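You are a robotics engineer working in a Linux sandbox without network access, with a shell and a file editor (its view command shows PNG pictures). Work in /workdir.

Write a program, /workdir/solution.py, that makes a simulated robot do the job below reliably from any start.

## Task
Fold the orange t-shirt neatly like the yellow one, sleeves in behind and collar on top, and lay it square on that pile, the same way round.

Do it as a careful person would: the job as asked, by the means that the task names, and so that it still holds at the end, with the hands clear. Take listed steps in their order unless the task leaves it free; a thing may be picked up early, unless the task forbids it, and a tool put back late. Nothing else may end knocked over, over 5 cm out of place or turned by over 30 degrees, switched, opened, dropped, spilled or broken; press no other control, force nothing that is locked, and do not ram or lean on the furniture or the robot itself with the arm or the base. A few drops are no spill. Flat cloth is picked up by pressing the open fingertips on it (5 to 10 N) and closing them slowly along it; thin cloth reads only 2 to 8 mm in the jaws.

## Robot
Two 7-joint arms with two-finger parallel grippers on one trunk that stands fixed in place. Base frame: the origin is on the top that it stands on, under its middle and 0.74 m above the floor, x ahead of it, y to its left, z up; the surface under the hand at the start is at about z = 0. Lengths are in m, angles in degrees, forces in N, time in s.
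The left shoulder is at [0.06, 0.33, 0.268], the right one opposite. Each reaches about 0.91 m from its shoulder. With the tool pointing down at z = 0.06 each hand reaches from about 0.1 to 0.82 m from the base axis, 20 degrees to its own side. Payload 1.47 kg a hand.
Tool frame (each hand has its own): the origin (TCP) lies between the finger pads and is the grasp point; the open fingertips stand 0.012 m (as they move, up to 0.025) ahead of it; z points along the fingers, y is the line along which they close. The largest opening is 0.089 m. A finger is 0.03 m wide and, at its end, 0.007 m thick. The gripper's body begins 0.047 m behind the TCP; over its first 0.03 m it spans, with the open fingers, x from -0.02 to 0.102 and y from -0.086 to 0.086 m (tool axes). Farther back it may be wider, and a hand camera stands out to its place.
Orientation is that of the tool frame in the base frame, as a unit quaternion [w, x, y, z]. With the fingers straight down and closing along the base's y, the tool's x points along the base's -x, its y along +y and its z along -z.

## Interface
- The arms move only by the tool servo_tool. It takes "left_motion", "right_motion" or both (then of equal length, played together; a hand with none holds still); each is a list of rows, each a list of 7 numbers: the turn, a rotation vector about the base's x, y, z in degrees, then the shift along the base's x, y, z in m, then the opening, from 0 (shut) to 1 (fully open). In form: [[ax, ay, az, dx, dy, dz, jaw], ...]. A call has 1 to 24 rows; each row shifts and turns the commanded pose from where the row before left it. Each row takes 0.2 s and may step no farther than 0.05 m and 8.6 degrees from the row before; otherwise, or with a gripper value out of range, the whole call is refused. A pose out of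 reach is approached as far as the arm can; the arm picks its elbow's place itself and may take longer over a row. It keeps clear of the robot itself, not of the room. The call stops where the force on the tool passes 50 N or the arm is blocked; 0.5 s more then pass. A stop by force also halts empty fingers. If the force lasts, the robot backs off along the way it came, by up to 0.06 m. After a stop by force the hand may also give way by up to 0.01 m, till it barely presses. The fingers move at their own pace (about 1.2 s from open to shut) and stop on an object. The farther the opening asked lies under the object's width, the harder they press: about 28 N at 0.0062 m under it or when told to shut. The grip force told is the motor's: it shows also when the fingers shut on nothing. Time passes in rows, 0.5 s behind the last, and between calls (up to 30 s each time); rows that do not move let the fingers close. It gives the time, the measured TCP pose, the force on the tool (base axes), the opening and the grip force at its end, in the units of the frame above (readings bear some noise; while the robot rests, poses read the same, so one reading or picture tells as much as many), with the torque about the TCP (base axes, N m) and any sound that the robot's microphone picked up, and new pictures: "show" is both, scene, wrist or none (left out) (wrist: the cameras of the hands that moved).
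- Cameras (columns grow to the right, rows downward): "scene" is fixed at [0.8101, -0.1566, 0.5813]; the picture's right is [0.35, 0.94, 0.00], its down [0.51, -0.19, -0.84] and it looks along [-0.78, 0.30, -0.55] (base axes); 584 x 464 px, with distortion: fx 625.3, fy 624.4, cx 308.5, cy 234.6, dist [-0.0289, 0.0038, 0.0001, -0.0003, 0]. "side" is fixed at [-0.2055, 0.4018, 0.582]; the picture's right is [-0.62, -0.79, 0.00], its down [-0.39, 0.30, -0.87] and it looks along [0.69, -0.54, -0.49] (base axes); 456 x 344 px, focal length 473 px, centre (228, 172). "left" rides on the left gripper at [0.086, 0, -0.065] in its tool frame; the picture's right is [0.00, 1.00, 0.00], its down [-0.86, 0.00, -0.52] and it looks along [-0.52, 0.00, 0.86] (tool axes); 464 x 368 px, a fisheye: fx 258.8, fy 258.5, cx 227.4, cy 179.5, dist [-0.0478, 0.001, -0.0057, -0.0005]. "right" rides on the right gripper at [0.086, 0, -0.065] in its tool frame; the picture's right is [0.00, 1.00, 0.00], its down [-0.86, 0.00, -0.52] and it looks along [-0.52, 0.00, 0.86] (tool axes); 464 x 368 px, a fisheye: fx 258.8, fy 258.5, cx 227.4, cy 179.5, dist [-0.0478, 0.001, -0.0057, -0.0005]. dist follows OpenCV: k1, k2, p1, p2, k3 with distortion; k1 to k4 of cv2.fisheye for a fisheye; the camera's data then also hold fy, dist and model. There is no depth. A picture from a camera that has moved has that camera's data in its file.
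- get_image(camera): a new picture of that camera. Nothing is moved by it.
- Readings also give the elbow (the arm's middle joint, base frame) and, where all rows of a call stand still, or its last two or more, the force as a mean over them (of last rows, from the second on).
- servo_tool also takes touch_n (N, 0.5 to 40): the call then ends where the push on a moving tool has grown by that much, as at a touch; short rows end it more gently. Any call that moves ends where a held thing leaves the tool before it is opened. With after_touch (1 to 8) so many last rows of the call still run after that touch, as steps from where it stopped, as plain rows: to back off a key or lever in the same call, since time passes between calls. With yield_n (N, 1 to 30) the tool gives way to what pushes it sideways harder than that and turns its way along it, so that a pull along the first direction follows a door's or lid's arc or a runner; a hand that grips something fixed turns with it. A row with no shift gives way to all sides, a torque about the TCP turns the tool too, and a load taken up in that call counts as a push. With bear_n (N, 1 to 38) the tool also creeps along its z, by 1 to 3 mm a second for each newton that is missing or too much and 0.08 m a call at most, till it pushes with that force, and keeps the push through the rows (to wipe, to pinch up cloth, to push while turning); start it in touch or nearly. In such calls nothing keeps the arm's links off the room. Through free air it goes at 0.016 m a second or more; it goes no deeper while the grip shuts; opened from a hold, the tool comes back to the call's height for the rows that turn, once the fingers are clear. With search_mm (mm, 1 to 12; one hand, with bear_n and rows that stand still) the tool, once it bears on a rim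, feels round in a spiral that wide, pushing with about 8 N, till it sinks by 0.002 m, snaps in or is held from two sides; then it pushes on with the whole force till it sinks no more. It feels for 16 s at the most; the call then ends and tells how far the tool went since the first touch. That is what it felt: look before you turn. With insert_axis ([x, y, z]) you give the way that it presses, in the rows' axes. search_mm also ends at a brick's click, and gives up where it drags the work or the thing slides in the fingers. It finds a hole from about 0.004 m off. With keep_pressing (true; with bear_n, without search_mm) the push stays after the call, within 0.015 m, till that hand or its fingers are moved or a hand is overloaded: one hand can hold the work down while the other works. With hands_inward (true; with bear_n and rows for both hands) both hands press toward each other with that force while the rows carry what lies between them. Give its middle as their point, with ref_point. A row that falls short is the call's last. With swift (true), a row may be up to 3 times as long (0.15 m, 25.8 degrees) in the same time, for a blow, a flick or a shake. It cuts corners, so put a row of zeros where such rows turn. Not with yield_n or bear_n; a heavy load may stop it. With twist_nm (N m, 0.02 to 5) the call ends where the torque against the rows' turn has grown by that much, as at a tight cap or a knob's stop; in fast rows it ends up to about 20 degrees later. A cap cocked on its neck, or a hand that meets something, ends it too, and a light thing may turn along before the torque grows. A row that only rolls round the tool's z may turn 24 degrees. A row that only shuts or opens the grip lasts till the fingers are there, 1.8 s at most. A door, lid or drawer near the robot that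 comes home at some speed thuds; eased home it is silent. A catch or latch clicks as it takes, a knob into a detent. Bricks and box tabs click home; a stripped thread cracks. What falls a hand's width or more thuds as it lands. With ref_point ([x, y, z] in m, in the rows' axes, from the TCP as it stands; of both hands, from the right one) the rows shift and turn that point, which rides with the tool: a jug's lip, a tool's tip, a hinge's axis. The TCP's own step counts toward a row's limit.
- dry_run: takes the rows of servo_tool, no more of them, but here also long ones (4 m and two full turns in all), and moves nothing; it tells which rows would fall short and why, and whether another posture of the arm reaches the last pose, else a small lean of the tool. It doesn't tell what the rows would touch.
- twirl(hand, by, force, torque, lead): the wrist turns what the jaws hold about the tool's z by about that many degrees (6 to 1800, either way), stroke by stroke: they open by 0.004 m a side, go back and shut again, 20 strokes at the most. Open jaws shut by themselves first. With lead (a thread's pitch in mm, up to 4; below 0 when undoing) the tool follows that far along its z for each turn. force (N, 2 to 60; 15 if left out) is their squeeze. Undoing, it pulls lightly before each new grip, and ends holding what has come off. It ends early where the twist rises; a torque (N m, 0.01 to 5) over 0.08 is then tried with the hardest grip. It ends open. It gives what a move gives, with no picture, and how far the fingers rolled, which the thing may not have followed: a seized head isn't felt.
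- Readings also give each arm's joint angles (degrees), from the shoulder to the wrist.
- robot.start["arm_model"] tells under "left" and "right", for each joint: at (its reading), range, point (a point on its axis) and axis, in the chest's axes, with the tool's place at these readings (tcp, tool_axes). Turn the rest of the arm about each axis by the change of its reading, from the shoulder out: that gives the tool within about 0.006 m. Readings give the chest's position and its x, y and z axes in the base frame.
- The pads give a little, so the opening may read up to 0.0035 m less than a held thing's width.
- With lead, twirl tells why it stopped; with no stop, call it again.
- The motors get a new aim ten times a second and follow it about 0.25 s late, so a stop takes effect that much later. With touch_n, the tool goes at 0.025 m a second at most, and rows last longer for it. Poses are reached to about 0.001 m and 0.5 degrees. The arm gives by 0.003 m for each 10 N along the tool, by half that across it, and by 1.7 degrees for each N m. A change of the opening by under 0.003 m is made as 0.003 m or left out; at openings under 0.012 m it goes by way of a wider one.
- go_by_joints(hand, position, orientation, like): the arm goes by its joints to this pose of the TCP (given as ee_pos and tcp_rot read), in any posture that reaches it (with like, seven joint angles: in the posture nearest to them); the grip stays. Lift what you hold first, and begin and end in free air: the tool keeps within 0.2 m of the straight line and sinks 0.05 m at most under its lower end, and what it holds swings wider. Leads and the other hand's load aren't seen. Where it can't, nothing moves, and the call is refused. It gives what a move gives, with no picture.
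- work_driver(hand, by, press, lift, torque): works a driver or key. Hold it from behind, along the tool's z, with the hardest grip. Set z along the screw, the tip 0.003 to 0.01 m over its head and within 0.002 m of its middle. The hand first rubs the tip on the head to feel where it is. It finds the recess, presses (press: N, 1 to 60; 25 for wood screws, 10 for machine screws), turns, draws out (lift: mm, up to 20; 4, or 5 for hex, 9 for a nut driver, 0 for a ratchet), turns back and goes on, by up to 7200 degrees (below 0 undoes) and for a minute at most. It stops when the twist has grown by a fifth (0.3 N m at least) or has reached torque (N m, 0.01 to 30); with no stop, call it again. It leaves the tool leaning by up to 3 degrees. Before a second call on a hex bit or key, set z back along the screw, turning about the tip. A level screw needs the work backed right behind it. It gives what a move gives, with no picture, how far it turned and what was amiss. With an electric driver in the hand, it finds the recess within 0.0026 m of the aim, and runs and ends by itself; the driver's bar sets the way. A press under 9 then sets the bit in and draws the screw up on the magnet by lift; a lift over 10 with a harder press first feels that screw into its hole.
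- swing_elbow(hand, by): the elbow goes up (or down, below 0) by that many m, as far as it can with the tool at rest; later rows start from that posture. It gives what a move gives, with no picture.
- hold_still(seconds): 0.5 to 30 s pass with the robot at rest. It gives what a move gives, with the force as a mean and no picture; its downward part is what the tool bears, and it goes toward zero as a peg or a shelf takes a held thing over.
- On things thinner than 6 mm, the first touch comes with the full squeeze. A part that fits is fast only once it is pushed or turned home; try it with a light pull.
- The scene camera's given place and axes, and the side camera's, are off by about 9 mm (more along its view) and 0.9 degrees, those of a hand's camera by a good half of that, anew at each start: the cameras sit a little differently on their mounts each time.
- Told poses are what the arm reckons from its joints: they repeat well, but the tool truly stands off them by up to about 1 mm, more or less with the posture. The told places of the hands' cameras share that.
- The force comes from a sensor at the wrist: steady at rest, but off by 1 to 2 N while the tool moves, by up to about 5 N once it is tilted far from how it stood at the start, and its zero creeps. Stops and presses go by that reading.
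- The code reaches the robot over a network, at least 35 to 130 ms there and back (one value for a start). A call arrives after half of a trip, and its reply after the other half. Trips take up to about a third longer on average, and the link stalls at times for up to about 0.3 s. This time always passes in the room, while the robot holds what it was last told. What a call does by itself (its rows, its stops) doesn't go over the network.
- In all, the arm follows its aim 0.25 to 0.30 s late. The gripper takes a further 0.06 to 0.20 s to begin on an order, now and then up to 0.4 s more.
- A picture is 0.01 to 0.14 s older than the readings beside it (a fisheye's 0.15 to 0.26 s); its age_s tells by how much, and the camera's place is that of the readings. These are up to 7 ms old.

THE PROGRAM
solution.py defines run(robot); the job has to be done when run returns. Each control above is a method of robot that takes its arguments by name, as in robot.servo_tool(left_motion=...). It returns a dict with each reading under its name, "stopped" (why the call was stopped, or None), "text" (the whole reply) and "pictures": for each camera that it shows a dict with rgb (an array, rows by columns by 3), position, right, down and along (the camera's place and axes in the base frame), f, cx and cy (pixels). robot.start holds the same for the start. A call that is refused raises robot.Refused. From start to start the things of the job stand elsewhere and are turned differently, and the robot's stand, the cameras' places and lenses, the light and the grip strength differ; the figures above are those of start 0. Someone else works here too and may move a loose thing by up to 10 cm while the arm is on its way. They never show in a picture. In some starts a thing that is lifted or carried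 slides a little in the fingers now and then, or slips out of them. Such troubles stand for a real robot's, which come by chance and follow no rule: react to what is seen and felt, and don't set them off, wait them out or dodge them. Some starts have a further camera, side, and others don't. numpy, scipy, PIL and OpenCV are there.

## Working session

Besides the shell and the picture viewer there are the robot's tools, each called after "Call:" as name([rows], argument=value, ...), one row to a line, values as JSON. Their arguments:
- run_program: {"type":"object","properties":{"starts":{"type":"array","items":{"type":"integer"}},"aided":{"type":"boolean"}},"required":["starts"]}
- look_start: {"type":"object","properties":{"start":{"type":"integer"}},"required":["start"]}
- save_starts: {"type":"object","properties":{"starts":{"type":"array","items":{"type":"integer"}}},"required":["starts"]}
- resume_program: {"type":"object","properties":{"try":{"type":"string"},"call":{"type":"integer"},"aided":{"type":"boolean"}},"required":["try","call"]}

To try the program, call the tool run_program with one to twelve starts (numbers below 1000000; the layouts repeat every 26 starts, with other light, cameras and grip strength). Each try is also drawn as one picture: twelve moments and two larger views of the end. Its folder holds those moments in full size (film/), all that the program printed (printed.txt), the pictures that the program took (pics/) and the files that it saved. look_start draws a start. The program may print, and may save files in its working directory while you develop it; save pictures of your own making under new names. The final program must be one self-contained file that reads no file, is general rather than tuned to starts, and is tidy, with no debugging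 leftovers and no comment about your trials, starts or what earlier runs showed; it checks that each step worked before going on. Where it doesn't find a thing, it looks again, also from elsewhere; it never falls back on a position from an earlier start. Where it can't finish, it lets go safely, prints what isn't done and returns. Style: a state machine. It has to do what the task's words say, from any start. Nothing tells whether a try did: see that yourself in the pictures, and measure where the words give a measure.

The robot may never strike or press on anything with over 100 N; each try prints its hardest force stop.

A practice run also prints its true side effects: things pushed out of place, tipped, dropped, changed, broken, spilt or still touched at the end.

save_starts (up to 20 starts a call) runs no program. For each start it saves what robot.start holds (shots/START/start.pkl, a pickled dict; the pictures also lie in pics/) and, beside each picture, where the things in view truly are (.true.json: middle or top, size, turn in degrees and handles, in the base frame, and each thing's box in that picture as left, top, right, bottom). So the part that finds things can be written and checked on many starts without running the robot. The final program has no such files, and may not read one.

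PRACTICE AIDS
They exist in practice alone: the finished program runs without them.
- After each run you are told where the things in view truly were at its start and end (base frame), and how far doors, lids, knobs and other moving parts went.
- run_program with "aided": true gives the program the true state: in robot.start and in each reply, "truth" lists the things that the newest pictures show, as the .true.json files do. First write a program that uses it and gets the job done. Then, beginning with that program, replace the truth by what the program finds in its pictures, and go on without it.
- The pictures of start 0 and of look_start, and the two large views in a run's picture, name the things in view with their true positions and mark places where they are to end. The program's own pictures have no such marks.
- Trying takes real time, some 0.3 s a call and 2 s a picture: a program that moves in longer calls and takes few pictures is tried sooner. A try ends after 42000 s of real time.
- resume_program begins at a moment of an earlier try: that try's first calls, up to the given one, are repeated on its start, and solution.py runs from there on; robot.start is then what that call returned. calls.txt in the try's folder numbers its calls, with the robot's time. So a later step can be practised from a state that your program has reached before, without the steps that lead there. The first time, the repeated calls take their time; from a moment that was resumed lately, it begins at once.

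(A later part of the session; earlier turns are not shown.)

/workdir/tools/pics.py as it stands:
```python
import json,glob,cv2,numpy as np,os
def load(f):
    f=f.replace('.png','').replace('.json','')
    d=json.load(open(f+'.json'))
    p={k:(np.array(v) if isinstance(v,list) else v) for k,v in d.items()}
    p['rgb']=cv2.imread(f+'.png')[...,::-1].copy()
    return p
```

```bash
cd /workdir && cat src/9_job.py
```

```text
# --------------------------------------------------------------------------------------- the job

TIME_LIMIT = 4000.0
TIME_TO_REDO = 900.0
MOST_SETBACKS = 12  # in a row
MOST_TOWS = 4  # in the course of one folding
NOT_BEGUN = "the shirt is not folded and not on the pile"
SLIMNESS = 0.025  # by so much the shirt is folded narrower than the pile, since it spreads as it is moved
HEM_SLACK, SLEEVE_SLACK = -0.009, 0.009  # how far short of its mirror image a corner or a sleeve is put down


class Job:
    """A state machine: each state checks what the last one left, does one step and names the state to follow."""

    def __init__(self, robot):
        self.arms = Arms(robot)
        self.eyes = Eyes(self.arms)
        self.hands = Hands(self.arms, self.eyes)
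        self.pile = self.pile_top = self.planner = self.shape = self.fit = None
        self.piece = None  # the frame of the partly folded shirt
        self.tows, self.after_tow = [], None  # the ways to pull it to a better place, and the state to go on with there
        self.stuck = False  # whether the arms could not go on with it where it lies
        self.history = []  # the grips of the hangs since the shirt was last in disorder
        self.gripped = None  # the frame at which the last hang ended
        self.laid = None  # the direction in which it should have left the shirt
        self.folded = []  # its sides that are folded in
        self.towings = self.setbacks = self.snags = 0
        self.undone = NOT_BEGUN
        self.random = np.random.default_rng(1)

    def prepare(self):
        """Find the shirt and the pile, and trim the cameras."""
        self.arms.rise(0.38)
        self.eyes.survey()
        room = self.eyes.room
        self.eyes.calibrate((room.middle(room.shirt) + room.middle(room.pile)) / 2)
        return self.gauge

    def gauge(self):
        """Feel how high the pile is."""
        self.eyes.survey()
        room = self.eyes.room
        places = room.grid.xy[room.grid.grown(room.pile, -0.05)]
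        if not len(places):
            raise Setback("the pile is not to be seen")
        self.pile_top = self.hands.feel(places[::len(places) // 6 + 1])
        log("felt", self.pile_top)  #DEV
        if self.pile_top < 0.008:
            raise Setback("the pile was not where it had been seen")
        return self.inspect

    def take_stock(self):
        """Map the room anew, and measure the pile unless the shirt covers it where it stood."""
        self.eyes.survey(self.pile)
        if not self.eyes.room.pile_covered:
            self.pile = self.eyes.pile(self.pile_top)
        self.eyes.room.add_pile(self.pile)
        if not (self.planner and self.planner.holds_for(self.eyes.room, self.pile)):
            self.planner = Planner(self.eyes.room, self.pile)

    def inspect(self):
        """Tell whether the shirt lies flat and face down, at a place where it can be folded."""
        self.take_stock()
        room = self.eyes.room
        before, middle = self.shape, room.middle(room.shirt)
        self.shape = self.eyes.shirt(middle, 0.005 + room.height(middle))
        if self.snags and before and norm(self.shape.middle - before.middle) > 0.03:
            self.history, self.laid = [], None
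        self.fit = fit = self.shape.fit(self.laid)
        keep("look", shape_image(self.shape, fit))  #DEV
        stash("look", self.shape, fit=(fit.frame, fit.scale), room={k: v.astype(np.float16) if getattr(v, "dtype", 0) == np.float32 else v for k, v in vars(self.eyes.room).items() if k != "space" or not before}, pile=(self.pile.frame, self.pile.width, self.pile.length))  #DEV
        log("fit", fit.frame, fit.scale, fit.score, fit.cover, np.array(fit.sleeves) * 1e4, "print", self.shape.shows_print, np.array([v for k, v in sorted(fit.parts.items())]).round(1), "foldcost", self.planner.fold_cost(fit.frame)[0])  #DEV
        if self.lies_flat() and not self.shape.shows_print:
            if self.planner.suits(fit.frame):
                self.folded, self.history, self.laid, self.towings, self.stuck = [], [], None, 0, False
                return self.fold_side
            self.planner.shun(fit.frame)
        if self.arms.time > TIME_LIMIT:
            return None
        return self.spread if self.snags < 2 else self.fetch

    def lies_flat(self):
        return self.fit.is_flat(max(0.83 - 0.02 * self.history.count("hem"), 0.74))

    def grips(self):
        """Pairs of places to hang the shirt by: the kind of grip, the places, and a doubt."""
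        shape, fit = self.shape, self.fit
        in_vain = 0 if self.lies_flat() else len(list(itertools.takewhile("hem".__eq__, self.history[::-1])))
        if fit.shows_hem():
            corners = on_table(fit.frame, np.array([1, -1]) * HANGS["hem"][0][0] * fit.scale[0], -0.01)
            yield "hem", [shape.inside(corner, EDGE_INSET) for corner in corners], 12 * in_vain
        if fit.shows_shoulders():
            corners = on_table(fit.frame, np.array([1, -1]) * 0.13, 0.362 * fit.scale[1])
            yield "shoulders", [shape.inside(corner, 0.012) for corner in corners], 16
        if self.history:
            edges = [(a, b, doubt + 60 * max(0.35 + in_frame(self.gripped, (a + b) / 2)[1], 0)) for a, b, doubt in shape.edges()]
            for a, b, doubt in sorted(edges, key=lambda edge: edge[2])[:4 + 2 * self.snags]:
                ends = a + 0.017 * unit(b - a), b + 0.017 * unit(a - b)
                yield "edge", [shape.inside(end, EDGE_INSET + 0.002) for end in ends], 5 + doubt + 30 * (fit.score > 0.7)
        tips = [shape.inside(corner, 0.015) for corner in shape.corners()]
        pairs = sorted(itertools.combinations(tips, 2), key=lambda pair: -norm(pair[0] - pair[1]))
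        for rank, (a, b) in enumerate(pairs[:4 + 3 * self.snags]):
            yield "tips", [a, b], 50 + 5 * rank + 30 * (fit.score > 0.7)

    def hang_plans(self):
        """Ways to hang and lay the shirt, the most promising first."""
        room, planner, face = self.eyes.room, self.planner, -1 if self.shape.shows_print else 1
        options = []
        for (grip, places, doubt), (side, turns) in itertools.product(self.grips(), HOLDS):
            pick = pair_at(*places[::side], PINCH_Z + room.height(places))
            strained = least_cost(room, [[pair_stance(pick, turns, 1.0)]], (1.0,), HANG_CARE)[0]
            if pick[4] < 0.06 or strained >= BLOCKED:
                continue
            doubt += strained + 400 * room.height(places) + self.random.uniform(0, 8 * self.snags)
            sides, choices = (((side * face, -side * face), planner.choices(side * face, turns)) if GRIPS[grip] == "hem"
                              else ((1, -1), planner.blind_choices(turns)))
            for laid_side, costs in zip(sides, choices):
                options += [(doubt + costs[place], grip, pick, laid_side, turns, planner.frames[place])
                            for place in planner.best_places(costs)]
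        for cost, grip, pick, side, turns, frame in sorted(options, key=lambda option: option[0]):
            course = planner.course(frame, GRIPS[grip], side)
            over = np.r_[(2 * pick[:2] + course[0, :2]) / 3, course[0, 2], (2 * pick[3] + course[0, 3]) / 3, pick[4]]
            yield *self.hands.hanging(cost, pick, over, course, turns), grip, frame

    def spread(self):
        """Hang the shirt from both hands and lay it out again."""
        course, grip, frame = self.hands.hang(self.hang_plans())
        self.planner.tried(frame)
        self.gripped = np.r_[course[-1, :2], bearing((course[-1] - course[0])[:2])]
        self.laid = None if grip == "edge" else self.gripped[2] + 180 * (grip == "hem")
        self.history.append(grip)
        self.setbacks = self.snags = 0
        return self.inspect

    def fetch(self):
        """Where both hands cannot get at the shirt, pull it to the roomiest place with one."""
        shape, room, frames = self.shape, self.eyes.room, self.planner.frames
        if not len(frames):
            raise Setback("there is no room to spread the shirt")
        middles = on_table(frames, 0, 0.21)
        goal = middles[np.argmin(self.planner.cramped(frames) + 20 * norm(middles - (0.38, 0)))]
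        tips = [shape.inside(corner, 0.015) for corner in shape.corners()]
        start = max(tips, key=lambda tip: min(room.grid.read(room.floor, tip), 0.1) + self.random.uniform(0, 0.03))
        self.snags, self.history, self.laid = 0, [], None
        self.hands.drag([(0, (np.r_[start, PINCH_Z + room.height(start)], np.r_[goal + 0.1 * unit(goal - start), 0.06], 0.3))])
        return self.inspect

    def side_shows(self, side):
        """Look at the spread shirt again, and tell whether the sleeve on this side still lies out."""
        self.shape = self.eyes.shirt(on_table(self.fit.frame, 0, 0.21))
        self.fit = fit = self.shape.refined(self.fit.frame, self.fit.scale, self.folded)
        log("side", fit.frame, fit.scale, fit.score, np.array(fit.sleeves) * 1e4, "extents", [[round(1000 * self.shape.reach(fit.frame, s, u - 0.01, u + 0.01)) for u in (0.02, 0.08, 0.14, 0.2, 0.26, 0.32, 0.36)] for s in (1, -1)], in_frame(fit.frame, self.shape.rim)[1].min(), in_frame(fit.frame, self.shape.rim)[1].max())  #DEV
        self.piece = fit.frame
        keep("flap", shape_image(self.shape, fit))  #DEV
        stash("flap", self.shape, fit=(fit.frame, fit.scale))  #DEV
        return fit.score > 0.5 and self.shape.reach(fit.frame, side, 0.25, 0.33) > BODY_HALF - 0.01

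    def inward(self, side, place, slack):
        """The move that takes the cloth at a place over the line along which this side is to be folded."""
        start = self.shape.inside(place, EDGE_INSET + 0.001 + 0.3 * self.eyes.room.height(place))  # what lies higher seems farther out
        across, along = in_frame(self.fit.frame, start)
        if -side in self.folded:
            first = np.median([self.shape.reach(self.fit.frame, -side, u, u + 0.02) for u in np.arange(0.04, 0.34, 0.03)])
            slack += np.clip(self.pile.width - SLIMNESS - 2 * first, -0.016, 0.016)
        end = on_table(self.fit.frame, side * (self.pile.width + slack) - across, along)
        log("flap", side, across, along, "to", in_frame(self.fit.frame, end)[0])  #DEV
        return np.r_[start, PINCH_Z + self.eyes.room.height(start)], np.r_[end, LAY_Z + 0.002], 0.38 * norm(end - start)

    def sleeve_moves(self, side):
        """Moves that fold the sleeve in, each with a doubt: a grip had best be at its end and off the pile's brink."""
        frame, rim, room = self.fit.frame, self.shape.rim, self.eyes.room
        along = in_frame(frame, rim)[1]
        cuff = self.shape.tip(heading(frame[2] + side * 80), rim[(along > 0.25) & (along < 0.33)])
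        moves = []
        for back, aside, doubt in ((0, 0, 0), (0, 0.025, 5), (0, -0.025, 5), (0.04, 0, 12)):
            move = self.inward(side, on_table([*cuff, frame[2]], -side * back, aside), SLEEVE_SLACK)
            on_brink = -0.02 < room.grid.read(room.low, move[0][:2]) < 0.022
            moves.append((doubt + 15 * on_brink + 5 * self.setbacks * self.random.uniform(), move))
        return moves

    def fold_side(self):
        """Take a corner of the hem and the sleeve above it, and fold that side over onto the back."""
        side = -self.folded[0] if self.folded else 1
        if not self.side_shows(side):
            return self.inspect
        reach = self.shape.reach(self.fit.frame, side, 0.01, 0.05)
        if reach < BODY_HALF - 0.025:
            return self.inspect
        corner = self.inward(side, on_table(self.fit.frame, side * reach, 0.019), HEM_SLACK)
        try:
            self.hands.fold([(doubt, [corner, sleeve]) for doubt, sleeve in self.sleeve_moves(side)], FLAP_CARE)
        except OutOfReach:
            self.hands.drag([(0, corner)], folding=True)
            self.folded.append(side)
            return self.fold_sleeve
        self.folded.append(side)
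        return self.halve if len(self.folded) == 2 else self.fold_side

    def fold_sleeve(self):
        """Where there is no room for both hands, one folds the sleeve in after the corner."""
        side = self.folded[-1]
        if not self.side_shows(side):
            return self.inspect
        self.hands.drag(self.sleeve_moves(side), folding=True)
        return self.halve if len(self.folded) == 2 else self.fold_side

    def halve(self):
        """Fold the hem up to the shoulders."""
        shape = self.eyes.shirt(on_table(self.piece, 0, 0.21), 0.01)
        box = Box(shape, self.piece[2])
        length = box.length + box.proud[0]
        log("strip", box.frame, box.width, box.length, box.fill, box.proud, "extents", [[round(1000 * shape.reach(box.frame, s, u - 0.01, u + 0.01)) for u in (0.02, 0.08, 0.14, 0.2, 0.26, 0.32, 0.36)] for s in (1, -1)])  #DEV
        keep("strip", shape_image(shape, box=box))  #DEV
        stash("strip", shape, frame=box.frame)  #DEV
        if not self.promising(box, BODY_LENGTH):
            return self.inspect
        if self.worth_towing(box.frame, BODY_LENGTH, self.planner.strip_cost):
            self.after_tow = self.halve
            return self.tow
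        crease = length - self.pile.length - 0.008
        across = np.array([side * max(shape.reach(box.frame, side, 0.01, 0.04) - 0.016, 0.062) for side in (1, -1)])
        starts = on_table(box.frame, across, [max(shape.begins(box.frame, place), 0) + 0.008 for place in across])
        ends = starts + (min(2 * crease - 0.008, length - 0.03) - 0.008) * heading(box.frame[2])
        self.hands.fold([(doubt, [(np.r_[start, PINCH_Z + 0.002], np.r_[end, 0.05], height) for start, end in zip(starts, ends)])
                         for doubt, height in ((0, 0.135), (10, 0.09))], PACKET_CARE / 2)
        self.piece, self.stuck, self.setbacks = np.r_[on_table(box.frame, 0, crease), box.frame[2]], False, 0
        return self.stack

    def worth_towing(self, frame, length, cost_of):
        """Whether a partly folded shirt had better be pulled elsewhere; if so, note the best ways."""
        here = BLOCKED if self.stuck else min(cost_of(frame[None])[0], BLOCKED)
        if here < 2 * TOW_COST or self.towings >= MOST_TOWS:
            return False
        costs, courses = self.planner.tow_costs(frame[None], length, cost_of)[:, 0], list(tow_courses(length))
        self.tows = [(costs[k], towing(placed(frame[None], courses[k])[0])) for k in np.argsort(costs)[:6] if costs[k] < here]
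        log("tows", here, np.sort(costs)[:6].round())  #DEV
        return bool(self.tows)

    def tow(self):
        """Pull the partly folded shirt by its near end to where both hands can go on with it."""
        self.towings += 1
        self.piece, self.stuck = self.hands.tow(self.tows), False
        return self.after_tow

    def promising(self, box, length):
        """Whether a partly folded shirt, meant to be this long, can still turn out neat."""
        return (-0.045 < box.width - self.pile.width < 0.03 and abs(box.length - length) < 0.045
                and box.proud[1:].max() < 0.03 and box.fill > 0.9)

    def packet(self):
        """Look at the room and at the halved shirt again, and give the rectangle that it fills."""
        self.take_stock()
        shape = self.eyes.shirt(on_table(self.piece, 0, 0.11), 0.012)
        box = Box(shape, self.piece[2], 25)
        log("packet", box.frame, box.width, box.length, box.fill, box.proud)  #DEV
        keep("packet", shape_image(shape, box=box))  #DEV
        stash("packet", shape, frame=self.piece)  #DEV
        return box

    def stack(self):
        """Take the folded shirt by its folded edge and turn it over: onto the pile, or else onto the table near it."""
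        box, planner = self.packet(), self.planner
        if not self.promising(box, self.pile.length):
            return self.inspect
        if self.worth_towing(box.frame, PACKET_LENGTH, planner.packet_cost):
            self.after_tow = self.stack
            return self.tow
        half = max(box.width / 2 - 0.016, 0.062)
        for costs, berth in sorted(planner.berths, key=lambda option: planner.pick_cost(box.frame[None], option[0])[0])[:3]:
            plans = []
            for cost, (side, turns) in zip(costs, CLOSE_HOLDS):
                pick, course = pair_on(box.frame, side * half, PACKET_INSET, PINCH_Z + 0.006), berth.landing(-side, half)
                plans.append(self.hands.hanging(min(cost, BLOCKED) / 2, pick, pair_on(box.frame, side * half, 0.09, course[0, 2]),
                                                course, turns))
            try:
                self.hands.carry(plans)
            except OutOfReach:
                continue
            self.piece, self.setbacks = berth.frame, 0
            return self.check if isinstance(berth, Pile) else self.haul
        raise OutOfReach("the arms cannot bring the folded shirt to the pile")

    def haul(self):
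        """Pull the shirt, which now lies the right way up, from the table onto the pile."""
        box = self.packet()
        if not self.promising(box, self.pile.length) or sharpness(haul_courses(box.frame, self.pile.frame))[0] > 2.5:
            return self.inspect
        self.hands.tow([(0, self.pile.hauling(box.frame))])
        return self.check

    def flaws(self):
        """What may be wrong with the shirt on the pile, each as a share of what passes as neat."""
        pile = self.pile
        shape = self.eyes.shirt(pile.middle, pile.top + 0.01)
        box = Box(shape, pile.frame[2])
        across, along = in_frame(pile.frame, shape.rim)
        beyond = np.array([along.max() - pile.length, across.max() - pile.width / 2, -along.min(), -across.min() - pile.width / 2])
        motif = np.array(in_frame(box.frame, shape.print_cells if shape.shows_print else shape.cells))
        astray = pile.outside(shape.yellow_cells)
        log("result", np.array(in_frame(self.pile.frame, box.frame[:2])), wrap(box.frame[2] - self.pile.frame[2]), box.width, box.length, box.fill, box.proud, "beyond", beyond, "motif", (motif[0].min() + motif[0].max()) / 2, motif[1].mean(), "astray", astray[astray < 0.12].max(initial=0))  #DEV
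        keep("result", shape_image(shape, box=self.pile))  #DEV
        stash("result", shape, pile=dict(frame=pile.frame, width=pile.width, length=pile.length))  #DEV
        return {"it stands out over the pile": beyond.max() / 0.014,
                "it lies short of the pile's edge": -(beyond - np.maximum(box.proud - pile.box.proud, 0)).min() / 0.022,
                "its size is not the pile's": abs(beyond[:2] + beyond[2:]).max() / 0.021,
                "a part of it sticks out": (box.proud - (0.004, 0, 0, 0)).max() / 0.014,
                "it is not square": max(abs(wrap(box.frame[2] - pile.frame[2])) / 5, (1 - box.fill) / 0.05),
                "its front is not on top": 2.0 * (not shape.shows_print),
                "its collar is not in the middle": max(motif[1].mean() / 0.08, abs(motif[0].min() + motif[0].max()) / 0.04),
                "the pile has been moved from under it": astray[astray < 0.12].max(initial=0) / 0.025}

    def check(self):
        """Measure the shirt against the pile under it. If it is not neat, begin again while that is likely to do better."""
        flaws = self.flaws()
        self.undone = "; ".join(flaw for flaw, share in flaws.items() if share > 1)
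        log("verdict", self.undone or "NEAT", np.array(list(flaws.values())).round(2))  #DEV
        spare = TIME_LIMIT - self.arms.time
        if spare < TIME_TO_REDO or max(flaws.values()) <= np.interp(spare / TIME_TO_REDO, (1, 2.5), (1.3, 1)):
            return None
        self.undone = NOT_BEGUN
        return self.inspect

    def let_go(self):
        """Lower what the hands hold, open them and lift them clear."""
        arms = self.arms
        shut = [hand for hand in (0, 1) if arms.jaws[hand] < 0.05]
        if shut:
            low = arms.poses.copy()
            low[shut, 2] = np.minimum(low[shut, 2], 0.1)
            leg = between(arms.poses, low, 12)
            arms.move([leg[:max(np.cumprod(strain(self.eyes.room, leg) < 2 * BLOCKED).sum(), 1)]])
            arms.grip(shut, (0.4, 0.4))
        arms.rise(0.14)

    def after_setback(self, state, setback):
        """The state to go on with. A step that looks before it acts is tried again, unless that seems to be in vain."""
        self.let_go()
        self.setbacks += 1
        if self.setbacks > MOST_SETBACKS:
            self.undone += f" ({setback})"
            return None
        if state in (self.prepare, self.gauge, self.inspect):
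            return state
        if state in (self.spread, self.fetch):
            self.snags += 1
            return self.inspect
        if state == self.tow:
            return self.after_tow
        if isinstance(setback, OutOfReach) and state in (self.halve, self.stack) and not self.stuck:
            self.stuck = True
        elif isinstance(setback, OutOfReach) or self.setbacks > 3:
            self.planner.shun(self.fit.frame)
            return self.inspect
        return state

    def run(self):
        state = self.prepare
        while state:
            log("STATE", state.__name__, self.arms.time)  #DEV
            try:
                state = state()
            except (Setback, self.arms.robot.Refused, ValueError) as setback:  # the last, where a picture leaves nothing to measure
                log("SETBACK", setback, "" if isinstance(setback, Setback) else __import__("traceback").format_exc())  #DEV
                state = self.after_setback(state, setback)
        print("Not done: " + self.undone if self.undone else "The shirt lies folded on the pile.")


def run(robot):
    Job(robot).run()
```

```bash
cd /workdir && ls runs | tail -30; grep -v "^  mv\|^  pic\|^dry\|^choose" runs/029_start222/log.txt | cut -c1-220 | sed -n 1,140p
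```

```text
025_start169
025_start172
025_start174
025_start180
025_start181
026_start182
026_start183
026_start184
026_start185
026_start187
026_start188
026_start189
026_start192
026_start193
026_start202
026_start203
027_start192
028_start192
029_start209
029_start210
029_start211
029_start212
029_start219
029_start222
029_start223
029_start225
029_start227
029_start228
029_start229
029_start230
STATE prepare 0.0
trims [-0.175  0.166  0.328 -0.612]
STATE gauge 34.2
felt 0.038
STATE inspect 59.9
pile [ 0.374 -0.204] 45.308 0.184 0.217 z 0.038 ends [78  0] fill 0.993 [0.009 0.004 0.003 0.003]
fit [  0.275  -0.13  155.934] [0.996 0.985] 0.226 0.282 [0. 0.] print False [0.  0.3 0.  0.  0.  0.  0.  0.9] foldcost 200.0
STATE spread 102.6
hang tips pick [ 0.09   0.036  0.32  -0.002] start [ 0.248 -0.023  0.4   45.     0.125] end [ 0.503 -0.278  0.04  45.     0.125] (0, 1)
taut 0.146
STATE inspect 144.8
fit [  0.247  -0.109 336.109] [0.94  1.019] 0.509 0.737 [0.   9.68] print False [0.8 0.8 0.  0.  0.  0.  0.7 0.8] foldcost 200.0
STATE spread 155.3
hang hem pick [ 0.309 -0.     0.207 -0.218] start [  0.483   0.106   0.46  105.      0.14 ] end [  0.077  -0.003   0.04  105.      0.14 ] (0, 1)
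taut 0.139
STATE inspect 198.7
fit [ 0.046  0.003 19.801] [1.018 1.026] 0.907 0.982 [43.36 29.72] print False [0.9 0.9 0.8 0.7 1.  0.9 1.  1. ] foldcost 150.172
STATE spread 210.4
hang hem pick [ 0.004  0.141  0.094 -0.133] start [ 0.256 -0.158  0.46  15.     0.14 ] end [ 0.147  0.248  0.04  15.     0.14 ] (0, 1)
taut 0.152
STATE inspect 246.8
part
fit [  0.135   0.264 287.214] [1.011 1.042] 0.903 0.982 [39.8  32.64] print False [1.  1.  0.7 0.8 0.7 1.  1.  1. ] foldcost 131.997
STATE spread 263.6
hang shoulders pick [ 0.371 -0.057  0.123 -0.135] start [ 0.615 -0.2    0.4   90.     0.125] end [ 0.255 -0.2    0.04  90.     0.125] (0, 1)
SETBACK the fingers caught no cloth 
STATE inspect 318.0
fit [  0.131   0.258 288.396] [1.024 1.038] 0.906 0.981 [38.04 32.32] print False [1.  1.  0.8 0.8 0.7 0.9 1.  1. ] foldcost 37.628
STATE spread 336.5
hang hem pick [-0.008  0.208  0.27   0.298] start [  0.536  -0.068   0.46  120.      0.14 ] end [  0.172  -0.277   0.04  120.      0.14 ] (-1, 1)
taut 0.146
STATE inspect 394.4
part
fit [ 0.152 -0.271 32.584] [0.962 0.938] 0.763 0.963 [18.88 24.52] print True [0.8 0.7 0.6 0.6 0.9 0.9 1.  0.7] foldcost 200.0
STATE spread 423.2
hang shoulders pick [ 0.368  0.013  0.508 -0.197] start [ 0.615 -0.2    0.4   90.     0.125] end [ 0.255 -0.2    0.04  90.     0.125] (0, 0)
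taut 0.159
STATE inspect 462.6
fit [  0.576  -0.201 178.576] [0.94  0.999] 0.465 0.828 [10.96 45.44] print False [0.7 0.6 0.  0.  0.  0.  0.7 0.8] foldcost 200.0
STATE spread 474.4
hang edge pick [ 0.554 -0.077  0.552 -0.323] start [  0.483   0.106   0.46  105.      0.14 ] end [  0.077  -0.003   0.04  105.      0.14 ] (0, 1)
taut 0.137
STATE inspect 515.1
fit [ 0.049 -0.016 17.086] [0.992 0.949] 0.796 0.965 [42.    2.84] print True [0.8 0.9 0.7 0.7 0.6 0.8 0.9 0.9] foldcost 161.633
STATE spread 525.5
hang hem pick [ 0.02   0.122  0.092 -0.148] start [ 0.561 -0.183  0.46  60.     0.14 ] end [ 0.197  0.028  0.04  60.     0.14 ] (0, 1)
taut 0.147
STATE inspect 563.1
fit [  0.191   0.03  330.151] [0.953 0.92 ] 0.729 0.947 [37.16 47.8 ] print True [1.  1.  0.1 0.3 0.2 1.  0.9 0.9] foldcost 200.0
STATE spread 572.0
hang hem pick [ 0.264  0.137  0.13  -0.087] start [ 0.458 -0.361  0.46  30.     0.14 ] end [ 0.247  0.003  0.04  30.     0.14 ] (0, 1)
taut 0.142
STATE inspect 613.9
fit [  0.235   0.027 302.739] [0.951 0.964] 0.751 0.958 [14.44  9.08] print True [0.9 1.  0.2 0.7 0.8 0.3 0.8 0.9] foldcost 200.0
STATE spread 633.0
hang hem pick [ 0.129 -0.048  0.343  0.086] start [  0.483   0.106   0.46  105.      0.14 ] end [  0.077  -0.003   0.04  105.      0.14 ] (0, 1)
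taut 0.136
STATE inspect 679.9
fit [ 0.052 -0.023 21.673] [0.997 1.015] 0.8 0.966 [37.92 32.92] print False [0.5 0.8 0.8 0.7 0.8 0.9 0.9 0.9] foldcost 167.132
STATE fold_side 691.7
side [ 0.051 -0.024 21.836] [0.996 1.02 ] 0.799 [38.4  33.28] extents [[154, 156, 157, 157, 202, 214, 154], [167, 158, 156, 156, 195, 215, 165]] -0.007 0.425
flap 1 0.146 0.029 to 0.036
flap 1 0.206 0.315 to -0.006
flap 1 0.201 0.322 to -0.001
flap 1 0.203 0.291 to -0.003
flap 1 0.171 0.317 to 0.029
SETBACK the arms cannot make this move 
STATE inspect 694.4
fit [ 0.051 -0.024 21.928] [0.997 1.018] 0.797 0.964 [37.8 32.4] print False [0.5 0.8 0.8 0.8 0.8 0.9 0.9 0.9] foldcost 168.858
STATE spread 705.2
hang hem pick [ 0.021  0.112  0.101 -0.154] start [  0.483   0.106   0.46  105.      0.14 ] end [  0.077  -0.003   0.04  105.      0.14 ] (0, 1)
taut 0.149
STATE inspect 742.4
part
part
part
part
SETBACK no free way for the hands 
STATE inspect 755.8
fit [ 0.054 -0.01  18.162] [1.01 1.04] 0.89 0.98 [45.72  6.64] print False [0.8 1.  0.8 0.8 1.  1.  0.9 0.9] foldcost 150.256
STATE spread 775.0
hang hem pick [ 0.023  0.117  0.101 -0.141] start [  0.483   0.106   0.46  105.      0.14 ] end [  0.077  -0.003   0.04  105.      0.14 ] (0, 1)
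taut 0.148
STATE inspect 813.3
part
part
part
part
SETBACK no free way for the hands 
STATE inspect 825.3
part
fit [ 0.055 -0.008 16.371] [1.006 1.052] 0.896 0.982 [41.44 14.32] print False [0.9 1.  0.8 0.8 1.  1.  1.  0.9] foldcost 146.001
STATE spread 846.9
hang hem pick [ 0.02   0.124  0.102 -0.138] start [  0.118   0.286   0.46  210.      0.14 ] end [  0.327  -0.078   0.04  210.      0.14 ] (-1, 0)
taut 0.154
STATE inspect 894.5
fit [  0.339  -0.097 121.253] [1.017 1.043] 0.91 0.982 [33.12  9.64] print False [1.  1.  0.7 0.8 1.  1.  1.  0.9] foldcost 161.448
STATE fold_side 905.3
side [  0.339  -0.098 121.317] [1.017 1.045] 0.921 [32.28  9.92] extents [[160, 159, 159, 160, 192, 195, 192], [170, 159, 160, 158, 172, 179, 174]] -0.002 0.435
flap 1 0.153 0.016 to 0.029
flap 1 0.189 0.307 to 0.012
flap 1 0.186 0.338 to 0.014
flap 1 0.191 0.285 to 0.01
flap 1 0.153 0.311 to 0.047
STATE fold_side 980.7
side [  0.328  -0.102 121.046] [1.016 1.042] 0.928 [ 0.   17.76] extents [[77, 79, 79, 80, 77, 85, 90], [163, 158, 159, 160, 181, 186, 178]] -0.003 0.432
flap -1 -0.154 0.018 to -0.037
flap -1 -0.178 0.319 to -0.03
flap -1 -0.174 0.342 to -0.035
flap -1 -0.177 0.296 to -0.032
flap -1 -0.145 0.32 to -0.064
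SETBACK the arms cannot make this move 
STATE inspect 984.4
fit [  0.331  -0.1   121.355] [0.987 1.041] 0.617 0.763 [ 0.   19.12] print False [0.5 0.9 0.8 0.8 0.3 1.  0.  1. ] foldcost 171.884
STATE spread 994.1
right hand would fall short: row 5, 6, 7 (row 5: the arm would meet the other arm; short by 0.038 m and 4.0 degrees; another posture of the arm reaches the last pose)
right hand would fall short: row 5, 6, 7 (row 5: the arm would meet the other arm; short by 0.072 m and 8.0 degrees; another posture of the arm reaches the last pose)
right hand would fall short: row 5, 6, 7, 23 (row 5: the arm would meet the other arm; short by 0.038 m and 4.0 degrees; another posture of the arm reaches the last pose)
right hand would fall short: row 5, 6, 7 (row 5: the arm would meet the other arm; short by 0.038 m and 4.0 degrees; another posture of the arm reaches the last pose)
hang tips pick [ 0.056  0.201  0.444 -0.017] start [  0.561  -0.067   0.4   120.      0.125] end [  0.249  -0.247   0.04  120.      0.125] (0, 0)
part
taut 0.225
STATE inspect 1071.9
fit [  0.308  -0.07  260.791] [0.995 0.994] 0.292 0.522 [1.16 0.  ] print False [0.6 0.7 0.  0.  0.  0.  0.4 0.2] foldcost 200.0
STATE spread 1082.7
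hang edge pick [ 0.448 -0.155  0.354 -0.423] start [  0.256  -0.158   0.46  195.      0.14 ] end [  0.147   0.248   0.04  195.      0.14 ] (0, 1)
taut 0.159
STATE inspect 1129.3
part
part
pile [ 0.384 -0.215] 49.762 0.185 0.217 z 0.038 ends [ 0 90] fill 0.99 [0.009 0.004 0.002 0.003]
fit [  0.135   0.263 287.393] [1.04  1.016] 0.401 0.851 [0.   0.08] print False [0.4 0.3 0.  0.2 0.  0.5 0.7 0.5] foldcost 128.298
STATE spread 1202.8
hang edge pick [ 0.255 -0.151  0.089 -0.087] start [  0.483   0.106   0.46  105.      0.14 ] end [  0.077  -0.003   0.04  105.      0.14 ] (0, 1)
SETBACK the fingers caught no cloth 
STATE inspect 1233.6
pile [ 0.383 -0.215] 49.54 0.184 0.217 z 0.038 ends [ 0 95] fill 0.994 [0.009 0.004 0.003 0.004]
fit [  0.356   0.191 217.276] [0.969 0.98 ] 0.402 0.846 [68.48 67.12] print False [0.  0.3 0.5 0.  0.8 0.  0.4 1. ] foldcost 200.0
STATE spread 1260.0
hang edge pick [ 0.087 -0.094  0.259 -0.158] start [  0.483   0.106   0.46  105.      0.14 ] end [  0.077  -0.003   0.04  105.      0.14 ] (0, 1)
```

```bash
cd /workdir && grep -n "STATE\|SETBACK" runs/029_start222/log.txt | tail -32 | cut -c1-120; n=$(grep -n "no free way" runs/029_start222/log.txt | sed -n 3p | cut -d: -f1); sed -n "$((n-22)),$((n+8))p" runs/029_start222/log.txt | cut -c1-330; cat runs/029_start222/printed.txt
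```

```text
588:STATE spread 1202.8
597:SETBACK the fingers caught no cloth 
600:STATE inspect 1233.6
615:STATE spread 1260.0
633:STATE inspect 1306.4
643:STATE spread 1319.8
658:STATE inspect 1359.6
666:SETBACK no free way for the hands 
668:STATE inspect 1365.2
673:SETBACK no free way for the hands 
674:STATE inspect 1365.2
679:SETBACK no free way for the hands 
680:STATE inspect 1365.2
685:SETBACK no free way for the hands 
686:STATE inspect 1365.2
691:SETBACK no free way for the hands 
692:STATE inspect 1365.2
697:SETBACK no free way for the hands 
698:STATE inspect 1365.2
703:SETBACK no free way for the hands 
704:STATE inspect 1365.2
709:SETBACK no free way for the hands 
710:STATE inspect 1365.2
715:SETBACK no free way for the hands 
716:STATE inspect 1365.2
721:SETBACK no free way for the hands 
722:STATE inspect 1365.2
727:SETBACK no free way for the hands 
728:STATE inspect 1365.2
733:SETBACK no free way for the hands 
734:STATE inspect 1365.2
739:SETBACK no free way for the hands 
choose [[83, 214], [86, 113], [86, 113], [84, 122], [91, 6], [92, 114], [93, 8], [94, 106]]
  mv t=1326  swift | l [306, 502, 400, 215, 0, 0] f[0, 0, 0] w88.9 e[-8, 40, 52] j[17, -41, -31, 117, -20, 100, 25] | r [305, -502, 400, 145, 0, 0] f[0, -1, 0] w88.9 e[-4, -28, 54] j[-27, -32, -5, 118, -3, 94, 3]
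  mv t=1329  joints | l [306, 502, 400, 98, 0, 0] f[0, 0, 0] w88.9 e[-3, 26, 54] j[-36, -32, 0, 118, 0, 94, -117]
hang edge pick [ 0.467  0.176  0.405 -0.014] start [ 0.333 -0.111  0.46  30.     0.14 ] end [ 0.122  0.253  0.04  30.     0.14 ] (0, 1)
  mv t=1333  swift | l [467, 176, 84, 42, 23, 21] f[-1, 0, -1] w36.1 e[16, 34, 55] j[-31, 13, 63, 139, -65, 46, -56] | r [404, -15, 83, 248, 7, 19] f[-1, -1, 0] w35.7 e[13, -29, 55] j[16, 7, 26, 143, 25, 14, -50]
  mv t=1336  touch_n | l [467, 176, 33, 38, 22, 17] f[0, 0, 3] w36.1 e[21, 35, 53] j[-26, 23, 55, 138, -78, 45, -51] | r [405, -14, 32, 251, 5, 16] f[0, -1, 0] w35.7 e[17, -27, 54] j[20, 16, 21, 141, 16, 10, -46]
  mv t=1342  bear_n | l [467, 175, 32, 38, 22, 17] f[-3, -2, 5] w1.9 e[21, 36, 53] j[-26, 23, 55, 138, -78, 44, -51] | r [407, -12, 30, 251, 5, 15] f[-2, -1, 7] w2.3 e[18, -26, 53] j[21, 17, 20, 141, 15, 10, -46]
  mv t=1347  | l [416, -53, 498, 27, -4, -22] f[1, 0, 0] w1.9 e[15, 30, 55] j[-7, 10, 53, 70, 11, 92, -108] | r [246, -165, 498, 207, 9, 13] f[0, -1, 0] w2.3 e[-12, -35, 50] j[8, -48, 11, 112, 18, 102, -5]
  mv t=1351 stopped in row 17 (left hand): the force on the tool changed by as much as was asked; the commanded pose now lies on the row's line, as far along as the tool got touch_n | l [444, -35, 498, 27, -4, -22] f[-1, -1, 0] w1.9 e[17, 30, 55] j[-10, 14, 56, 66, 7, 93, -108] SHORT 14 | r [217, -183, 497, 207, 9, 13] f[2, 1, 0
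  mv t=1352  | l [442, -36, 498, 27, -4, -22] f[-1, -1, 0] w1.9 e[17, 30, 55] j[-10, 14, 56, 66, 7, 93, -108] | r [219, -182, 497, 207, 9, 13] f[1, 0, 0] w2.3 e[-14, -35, 49] j[9, -52, 9, 114, 17, 105, -6]
taut 0.127
  mv t=1356  | l [235, 308, 39, 21, -11, 18] f[-2, -1, 0] w1.9 e[0, 33, 56] j[11, -22, 11, 174, -13, 45, -128] | r [21, 174, 37, 207, -33, 27] f[2, 1, -1] w2.3 e[-5, -17, 49] j[-42, -35, 124, 132, 102, 58, -19]
  mv t=1358  | l [236, 308, 39, 21, -11, 18] f[0, -1, 0] w31.2 e[0, 33, 56] j[11, -22, 11, 174, -13, 45, -128] | r [19, 175, 38, 206, -33, 27] f[0, 0, -1] w31.5 e[-5, -17, 49] j[-42, -35, 124, 131, 102, 58, -19]
  mv t=1360  | l [221, 335, 109, 21, -11, 18] f[0, -1, 0] w31.2 e[-11, 36, 51] j[12, -46, 6, 174, -11, 68, -137] | r [4, 201, 108, 206, -33, 27] f[0, 0, -1] w31.5 e[-4, -20, 52] j[-35, -28, 117, 128, 92, 54, -7]
STATE inspect 1359.6
part
  mv t=1361  | r [93, 156, 120, 206, -33, 27] f[0, 0, -1] w31.5 e[0, -21, 54] j[-40, -21, 110, 133, 82, 59, -13]
part
  mv t=1363  | r [124, 60, 220, 206, -33, 27] f[0, 0, -1] w31.5 e[-7, -29, 54] j[2, -31, 51, 143, 69, 79, -7]
part
  mv t=1364  | r [155, -34, 220, 206, -33, 27] f[0, 0, 0] w31.5 e[-9, -30, 52] j[1, -39, 36, 152, 59, 90, -16]
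part
SETBACK no free way for the hands 
  mv t=1365  | l [221, 334, 140, 21, -11, 18] f[0, 0, 0] w31.2 e[-13, 37, 50] j[13, -50, 5, 170, -11, 76, -139]
STATE inspect 1365.2
part
part
part
part
SETBACK no free way for the hands 
STATE inspect 1365.2
Not done: the shirt is not folded and not on the pile (no free way for the hands)
```

```bash
cd /workdir && cat tools/allrooms.py tools/replan.py tools/mock.py tools/mocks.sh; cat /tmp/steps.py
```

```text
"""room + pile of every layout, from the first survey of a recent run"""
import sys,glob,pickle,os; sys.path.insert(0,'/workdir/tools')
import lib; from lib import *
from world import world,mkpile
from pics import load
def room_at(d):
    f=sorted(glob.glob(d+'/pics/*_left.png')+glob.glob(d+'/pics/*_right.png'))[2:6]
    return Room([View(load(x)) for x in f])
def room_of(k):
    r,p=world(k if k<23 else 0)
    for d in sorted(glob.glob('/workdir/runs/02[2-6]_start*'),reverse=True):
        if int(d.split('start')[1])%26==k and glob.glob(d+'/s*_look.pkl'):
            r=room_at(d); q=pickle.load(open(sorted(glob.glob(d+'/s*_look.pkl'))[0],'rb'))['pile']
            p=mkpile(*((q['frame'],q['width'],q['length']) if isinstance(q,dict) else q),.04); break
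    r.add_pile(p); return r,p
if __name__=='__main__':
    from sheet import sheet
    import time
    ims=[];L=[int(a) for a in sys.argv[1:]]
    for k in L:
        t=time.time(); r,p=room_of(k); print('%.1f'%(time.time()-t),end=' ')
        im=room_image(r); h=cv2.resize((r.space<.001).sum(-1).astype(np.uint8),None,fx=2,fy=2,interpolation=0)[:im.shape[0],:im.shape[1]]
        im[r.tall<0]=cv2.applyColorMap(h*8,cv2.COLORMAP_JET)[r.tall<0]
        ims.append(im[:210,30:330])
    cv2.imwrite('/workdir/view/a.png',sheet(ims,4,390,L))
"""replan.py RUN start[:n]...: planner's best places from a stashed room"""
import sys,glob,pickle,time; sys.path.insert(0,'/workdir/tools')
import lib; from lib import *
from world import mkpile
from sheet import sheet
def stashed(run,s,n=0):
    f=sorted(glob.glob(f'/workdir/runs/{run}_start{s}/s*_look.pkl'),key=lambda f:int(f.split('/s')[-1].split('_')[0]))[n]
    d=pickle.load(open(f,'rb')); r=Room()
    for k,v in d['room'].items(): setattr(r,k,v.astype(np.float32) if getattr(v,'dtype',0)==np.float16 else v)
    if 'bare' not in d['room']: r.bare=np.where(r.floor<r.low-1e-3,r.floor,r.grid.distance((r.floor<0)&(r.low>0))).astype(np.float32)
    if 'space' not in d['room']:
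        from allrooms import room_at
        r.space=room_at(f'/workdir/runs/{run}_start{s}').space
    p=d['pile']; p=(p['frame'],p['width'],p['length']) if isinstance(p,dict) else p
    return r,mkpile(*p,.04),d
def draw(r,pile,frames):
    im=room_image(r); P=lambda xy:((xy-r.grid.low)/.005)[:,::-1].astype(np.int32)
    o=BODY[:1]+[(.156,.23),(.205,.26),(.2,.32)]+BODY[1:]; o=np.array(o+[(-a,b) for a,b in o[::-1]])
    for f,c in zip(frames,((0,0,255),(0,160,0),(255,0,0))): cv2.polylines(im,[P(on_table(f,*o.T))],1,c,1)
    cv2.circle(im,tuple(map(int,P(on_table(pile.frame,0,pile.length)[None])[0])),3,(0,0,0),-1)
    return im[:200,50:310]
if __name__=='__main__':
  ims=[];L=[]
  for a in sys.argv[2:]:
    s,n=(a.split(':')+['0'])[:2]; r,pile,d=stashed(sys.argv[1],s,int(n)); t=time.time(); p=Planner(r,pile)
    lay=np.min([p.lay['hem',a,b] for a,b in HOLDS],0); tot=lay+p.fold; b=list(p.best_places(tot,3))
    print(s,'n',len(p.frames),'ok',(tot<100).sum(),'land',{k:round(v) for k,v in p.landings.items() if v<100},*[f"| {p.frames[i].round(2).tolist()} lay {lay[i]:.0f} fold {p.fold[i]:.0f}" for i in b],'%.0fs'%(time.time()-t))
    ims.append(draw(r,pile,p.frames[b])); L.append(s)
  cv2.imwrite('/workdir/view/a.png',sheet(ims,5,310,L))
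"""kinematic mock with an ideal cloth: python tools/mock.py layouts..."""
import sys,os,time,traceback; sys.path.insert(0,'/workdir/tools')
import lib; from lib import *
from world import world
from pics import load
import glob,pickle
D='/tmp/mock/'+(sys.argv[1] if len(sys.argv)>1 else 'x'); os.makedirs(D,exist_ok=True); os.chdir(D)
G=Grid((-0.4,-1.2),(1.3,1.2),0.002)
PIC=load('/workdir/runs/005_start0/pics/002_left')
r_,c_=np.indices((368,464)); u=(c_-PIC['cx'])/PIC['f']; v=(r_-PIC['cy'])/PIC['fy']; rd=np.hypot(u,v)+1e-9
th=np.linspace(0,1.4,300); T=np.interp(rd,th*np.polyval([*PIC['dist'][::-1],1],th**2),th)
RAY=np.dstack([u/rd*np.sin(T),v/rd*np.sin(T),np.cos(T)])
def poly(im,xy,col): cv2.fillPoly(im,[np.round((xy-G.low)/G.cell)[:,::-1].astype(np.int32)],col)
class Mock:
    class Refused(Exception): pass
    def __init__(s,k):
        s.room,s.pile=__import__('allrooms').room_of(k); st=pickle.load(open(f'/workdir/shots/{k}/start.pkl','rb'))
        s.pos=[np.array(st[h+'_ee_pos'],float) for h in HANDS]; s.rot=[Rotation.from_quat(np.roll(st[h+'_tcp_rot'],-1)) for h in HANDS]
        s.j=[st[h+'_joint angles'][-1] for h in HANDS]; s.w=[.089,.089]; s.t=0; s.start=s.reply(); R=s.room
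        s.base=np.zeros((*G.xy.shape[:2],3),np.uint8); s.base[:]=(120,140,155)
        s.base[(R.grid.read(R.floor,G.xy)<0)&(R.grid.read(R.low,G.xy)>0)]=(150,140,120); s.base[(abs(G.xy[...,1])>.89)|(G.xy[...,0]>.94)|(G.xy[...,0]<-.1)]=(150,140,120)
        P=s.pile; w=P.width/2; L=P.length
        s.base[R.grid.read(R.low,G.xy)<-.004]=(220,220,220)
        poly(s.base,on_table(P.frame,np.array([w,w,.05,0,-.05,-w,-w]),np.array([0,L-.016,L,L-.015,L,L-.016,0])),(200,170,70))
        s.heap=R.grid.read(R.shirt.astype(float),G.xy)>.5; s.shirt=None; s.worst=0
    def reply(s,**k):
        d={'stopped':None,'text':'every row is in reach','time_s':s.t,**k}
        for i,h in enumerate(HANDS):
            d.update({h+'_ee_pos':s.pos[i].copy(),h+'_tcp_rot':np.roll(s.rot[i].as_quat(),1),h+'_grip_width':s.w[i],h+'_elbow':s.elbow(i),h+'_contact_force':[0,0,0],h+'_joint angles':[0,0,0,0,0,0,s.j[i]]})
        return d
    def servo_tool(s,swift=False,touch_n=None,bear_n=None,**k):
        for i,h in enumerate(HANDS):
            rows=k.get(h+'_motion',[])
            assert len(rows)<=24
            for r in rows[:2] if touch_n else rows:
                assert norm(np.array(r[3:6]))<=(.15 if swift else .05) and norm(np.array(r[:3]))<=(25.8 if swift else 8.6) and 0<=r[6]<=1,r
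                s.pos[i]=s.pos[i]+r[3:6]; s.rot[i]=Rotation.from_rotvec(r[:3],degrees=True)*s.rot[i]; s.w[i]=max(r[6]*.089,.004)
                s.j[i]=wrap((1-2*i)*(bearing(-s.rot[i].apply([1,0,0]))-bearing(s.pos[i][:2]-SHOULDERS[i,:2])-180),s.j[i])
        s.t+=.5+.2*max(len(k.get(h+'_motion',[])) for h in HANDS)
        return s.reply(stopped='touch' if touch_n else None)
    def elbow(s,i):
        a=s.rot[i].apply([0,0,1]); return arm_balls(i,np.array([[*s.pos[i],0,*(unit(a[:2])*np.degrees(np.arccos(min(-a[2],1))))]]))[0][0,-2]
    def go_by_joints(s,hand,position,orientation,like):
        i=HANDS.index(hand); s.pos[i]=np.array(position); s.rot[i]=Rotation.from_quat(np.roll(orientation,-1)); s.j[i]=like[-1]; s.t+=2; return s.reply()
    def hold_still(s,**k): return s.reply()
    def dry_run(s,**k): return s.reply()
    def get_image(s,camera):
        i=HANDS.index(camera); A=s.rot[i].apply([[0,1,0],[-.857,0,-.515],[-.515,0,.857]]); e=s.pos[i]+s.rot[i].apply(EYE_PLACE)
        im=s.base.copy()
        if s.shirt is None: im[s.heap]=(200,110,60)
        else:
            poly(im,s.shirt,(200,110,60))
            if s.green is not None: poly(im,s.green,(60,100,60))
        d=RAY@A; xy=e[:2]+d[...,:2]*((.012-e[2])/np.minimum(d[...,2],-.01))[...,None]; ix=((xy-G.low)/G.cell).astype(np.float32)
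        return s.reply(pictures={camera:{**PIC,'rgb':cv2.remap(im,ix[...,1],ix[...,0],1),'position':e,'right':A[0],'down':A[1],'along':A[2]}})
FLAT=[(.156,0),(.156,.235),(.195,.25),(.2,.3),(.17,.35),(.14,.372),(.061,.403),(.05,.42),(.03,.409)]
def sym(l,r=None): return np.array(l+[(-a,b) for a,b in (r or l)[::-1]])
STRIP=[(.094,0),(.094,.39)]+FLAT[-3:]
def trial(k,face0=1):
    m=Mock(k); j=Job(m); ev=[]; st={'face':face0,'n':0}
    hang=j.hands.hang
    def put(frame,pts,green=False):
        m.shirt=on_table(frame,*pts.T); m.green=on_table(frame,np.array([.05,.05,-.05,-.05]),np.array([.2,.26,.26,.2])) if green else None
    def h(plans,**kw):
        ch=j.hands.choose; got={}
        def c(*a):
            r=ch(*a); got['p']=r; return r
        j.hands.choose=c
        try: course,name,fr0=hang(plans); s,e=course[[0,-1]]
        finally: j.hands.choose=ch
        worst=strain(j.eyes.room,np.concatenate(got['p'][0])).max()
        way=bearing(e[:2]-s[:2]); ev.append(f'{name[0]}{e[3]:.0f}:{worst:.0f}')
        pk=got['p'][0][0][-1]; st['n']+=1
        if st['n']>1:
            w0=pk[:,:2].mean(0)-m.shirt.mean(0); cr=lambda a,b:np.sign(a[0]*b[1]-a[1]*b[0])
            st['face']*=cr(w0,pk[0,:2]-pk[1,:2])*cr(heading(way),heading(e[3]))
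        if st['n']==1: put([*e[:2],way+180],np.array([(.15,0),(.17,.36),(-.13,.37),(-.13,0)]),st['face']<0); return course,name,fr0
        fr=[*(e[:2]+.008*heading(way)),way+180] if name in('hem','edge') else [*(e[:2]-.355*heading(way)),way]
        put(np.array(fr),sym(FLAT),st['face']<0); return course,name,fr0
    j.hands.hang=h
    carry=j.hands.carry; feel=j.hands.feel
    def ca(plans):
        ch=j.hands.choose; got={}
        def c(*a):
            r=ch(*a); got['p']=r; return r
        j.hands.choose=c
        try: carry(plans)
        finally: j.hands.choose=ch
        P=np.concatenate(got['p'][0]); ev.append('p:%.0f/%.1f'%(strain(j.eyes.room,P).max(),distortion(P).max())); c=got['p'][1][3]; d=bearing((c[0]-c[-1])[:2]); fr=np.r_[c[-1,:2]-.026*heading(d),d]; put(fr,sym([(.094,0),(.094,.229)])); m.green=on_table(fr,np.array([.05,.05,-.05,-.05]),np.array([.01,.07,.07,.01]))
    j.hands.carry=ca; j.hands.feel=lambda p:(feel(p),.042)[1]
    f2=j.hands.fold
    def two(*a,**kw):
        ch=j.hands.choose; got={}
        def c(*a):
            r=ch(*a); got['p']=r; return r
        j.hands.choose=c
        try: f2(*a,**kw)
        finally: j.hands.choose=ch
        n=len(j.folded); ev.append('%s:%.0f'%('ffh'[n],strain(j.eyes.room,np.concatenate(got['p'][0])).max()))
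        put(j.piece,[sym(STRIP,FLAT),sym(STRIP),sym([(.094,.2)]+STRIP[1:])][n])
    j.hands.fold=two
    dr=j.hands.drag
    def one(moves,folding=False):
        dr(moves,folding); ev.append('1' if folding else 'fetch')
        if folding:
            u=in_frame(j.fit.frame,moves[0][1][0][:2])[1]; n=len(j.folded)
            PART=[(.094,0),(.156,.2)]+FLAT[1:]
            put(j.fit.frame,[sym(PART,FLAT),sym(STRIP,PART)][n] if u<.1 else [sym(STRIP,FLAT),sym(STRIP)][n-1])
    j.hands.drag=one
    tw=j.hands.tow
    def tow(o):
        f=tw(o); ev.append('T%.0f'%o[0][0]); r=o[0][1][0]; f0=np.r_[r[:2]-.016*heading(r[3]),r[3]]; m.shirt=on_table(f,*in_frame(f0,m.shirt))
        if m.green is not None: m.green=on_table(f,*in_frame(f0,m.green))
        return f
    j.hands.tow=tow
    lg=lib.log
    def l(*a):
        if a[0]=='SETBACK': ev.append('!'+str(a[1])[:12])
        if a[0]=='verdict': ev.append(a[1][:30])
        if a[0]=='STATE': ev.append('|') if a[1]=='check' else 0
        lg(*a)
    lib.log=l; lib.MOST_SETBACKS=3; lib.TIME_LIMIT=450; t=time.time()
    try: j.run()
    except Exception: traceback.print_exc()
    lib.log=lg
    print(k,face0,'%.0fs sim %.0f'%(time.time()-t,m.t),*ev,flush=True)
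if __name__=='__main__':
    if os.path.exists('log.txt'): os.remove('log.txt')
    for a in sys.argv[1:]: trial(int(a.strip('u')),-1 if 'u' in a else 1)
#!/bin/bash
cd /workdir; export OMP_NUM_THREADS=1 OPENBLAS_NUM_THREADS=1
echo "$@" | tr ' ' '\n' | xargs -P2 -n1 python tools/mock.py 2>&1 | grep -v '^Not done' | tail -n 40 | cut -c1-220
import sys,time,pickle,os; sys.path.insert(0,'/workdir/tools')
import lib; from lib import *
from allrooms import room_of
from replan import draw
from sheet import sheet
def one(k):
    r,pile=room_of(k); t=time.time(); p=Planner(r,pile); t=time.time()-t; pickle.dump(p,open(f'/tmp/pl{k}.pkl','wb'))
    F=p.frames; lay=np.min([p.lay['hem',a,b] for a,b in HOLDS],0); ok=(p.cramped(F)<100)&(lay<100); G=F[ok]
    a,b=p.flap_cost(G),p.flap_cost(G,-1); s=p.strip_cost(G); st=p.with_tows(G,BODY_LENGTH,p.strip_cost)
    out=[f'{k} {t:.0f}s flat&lay {ok.sum()} flaps {((a<100)&(b<100)).sum()} strip {(s<100).sum()} +tow {(st<100).sum()} all {(p.fold[ok]<100).sum()} landings {p.landings.round()}']
    for d in np.unique(G[:,2]):
        m=G[:,2]==d; out.append(f'   dir {d:.0f}: n {m.sum()} f+ {(a[m]<100).sum()} f- {(b[m]<100).sum()} both {((a[m]<100)&(b[m]<100)).sum()} strip {(s[m]<100).sum()} tow {(st[m]<100).sum()} all {(p.fold[ok][m]<100).sum()} best {(p.fold+lay)[ok][m].min():.0f}')
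    print('\n'.join(out),flush=True)
    return draw(r,pile,F[list(p.best_places(lay+p.fold,3))])
from multiprocessing import Pool
K=[int(a) for a in sys.argv[1:]]
with Pool(2) as P: ims=P.map(one,K,1)
cv2.imwrite('/workdir/view/a.png',sheet(ims,4,390,K))
```

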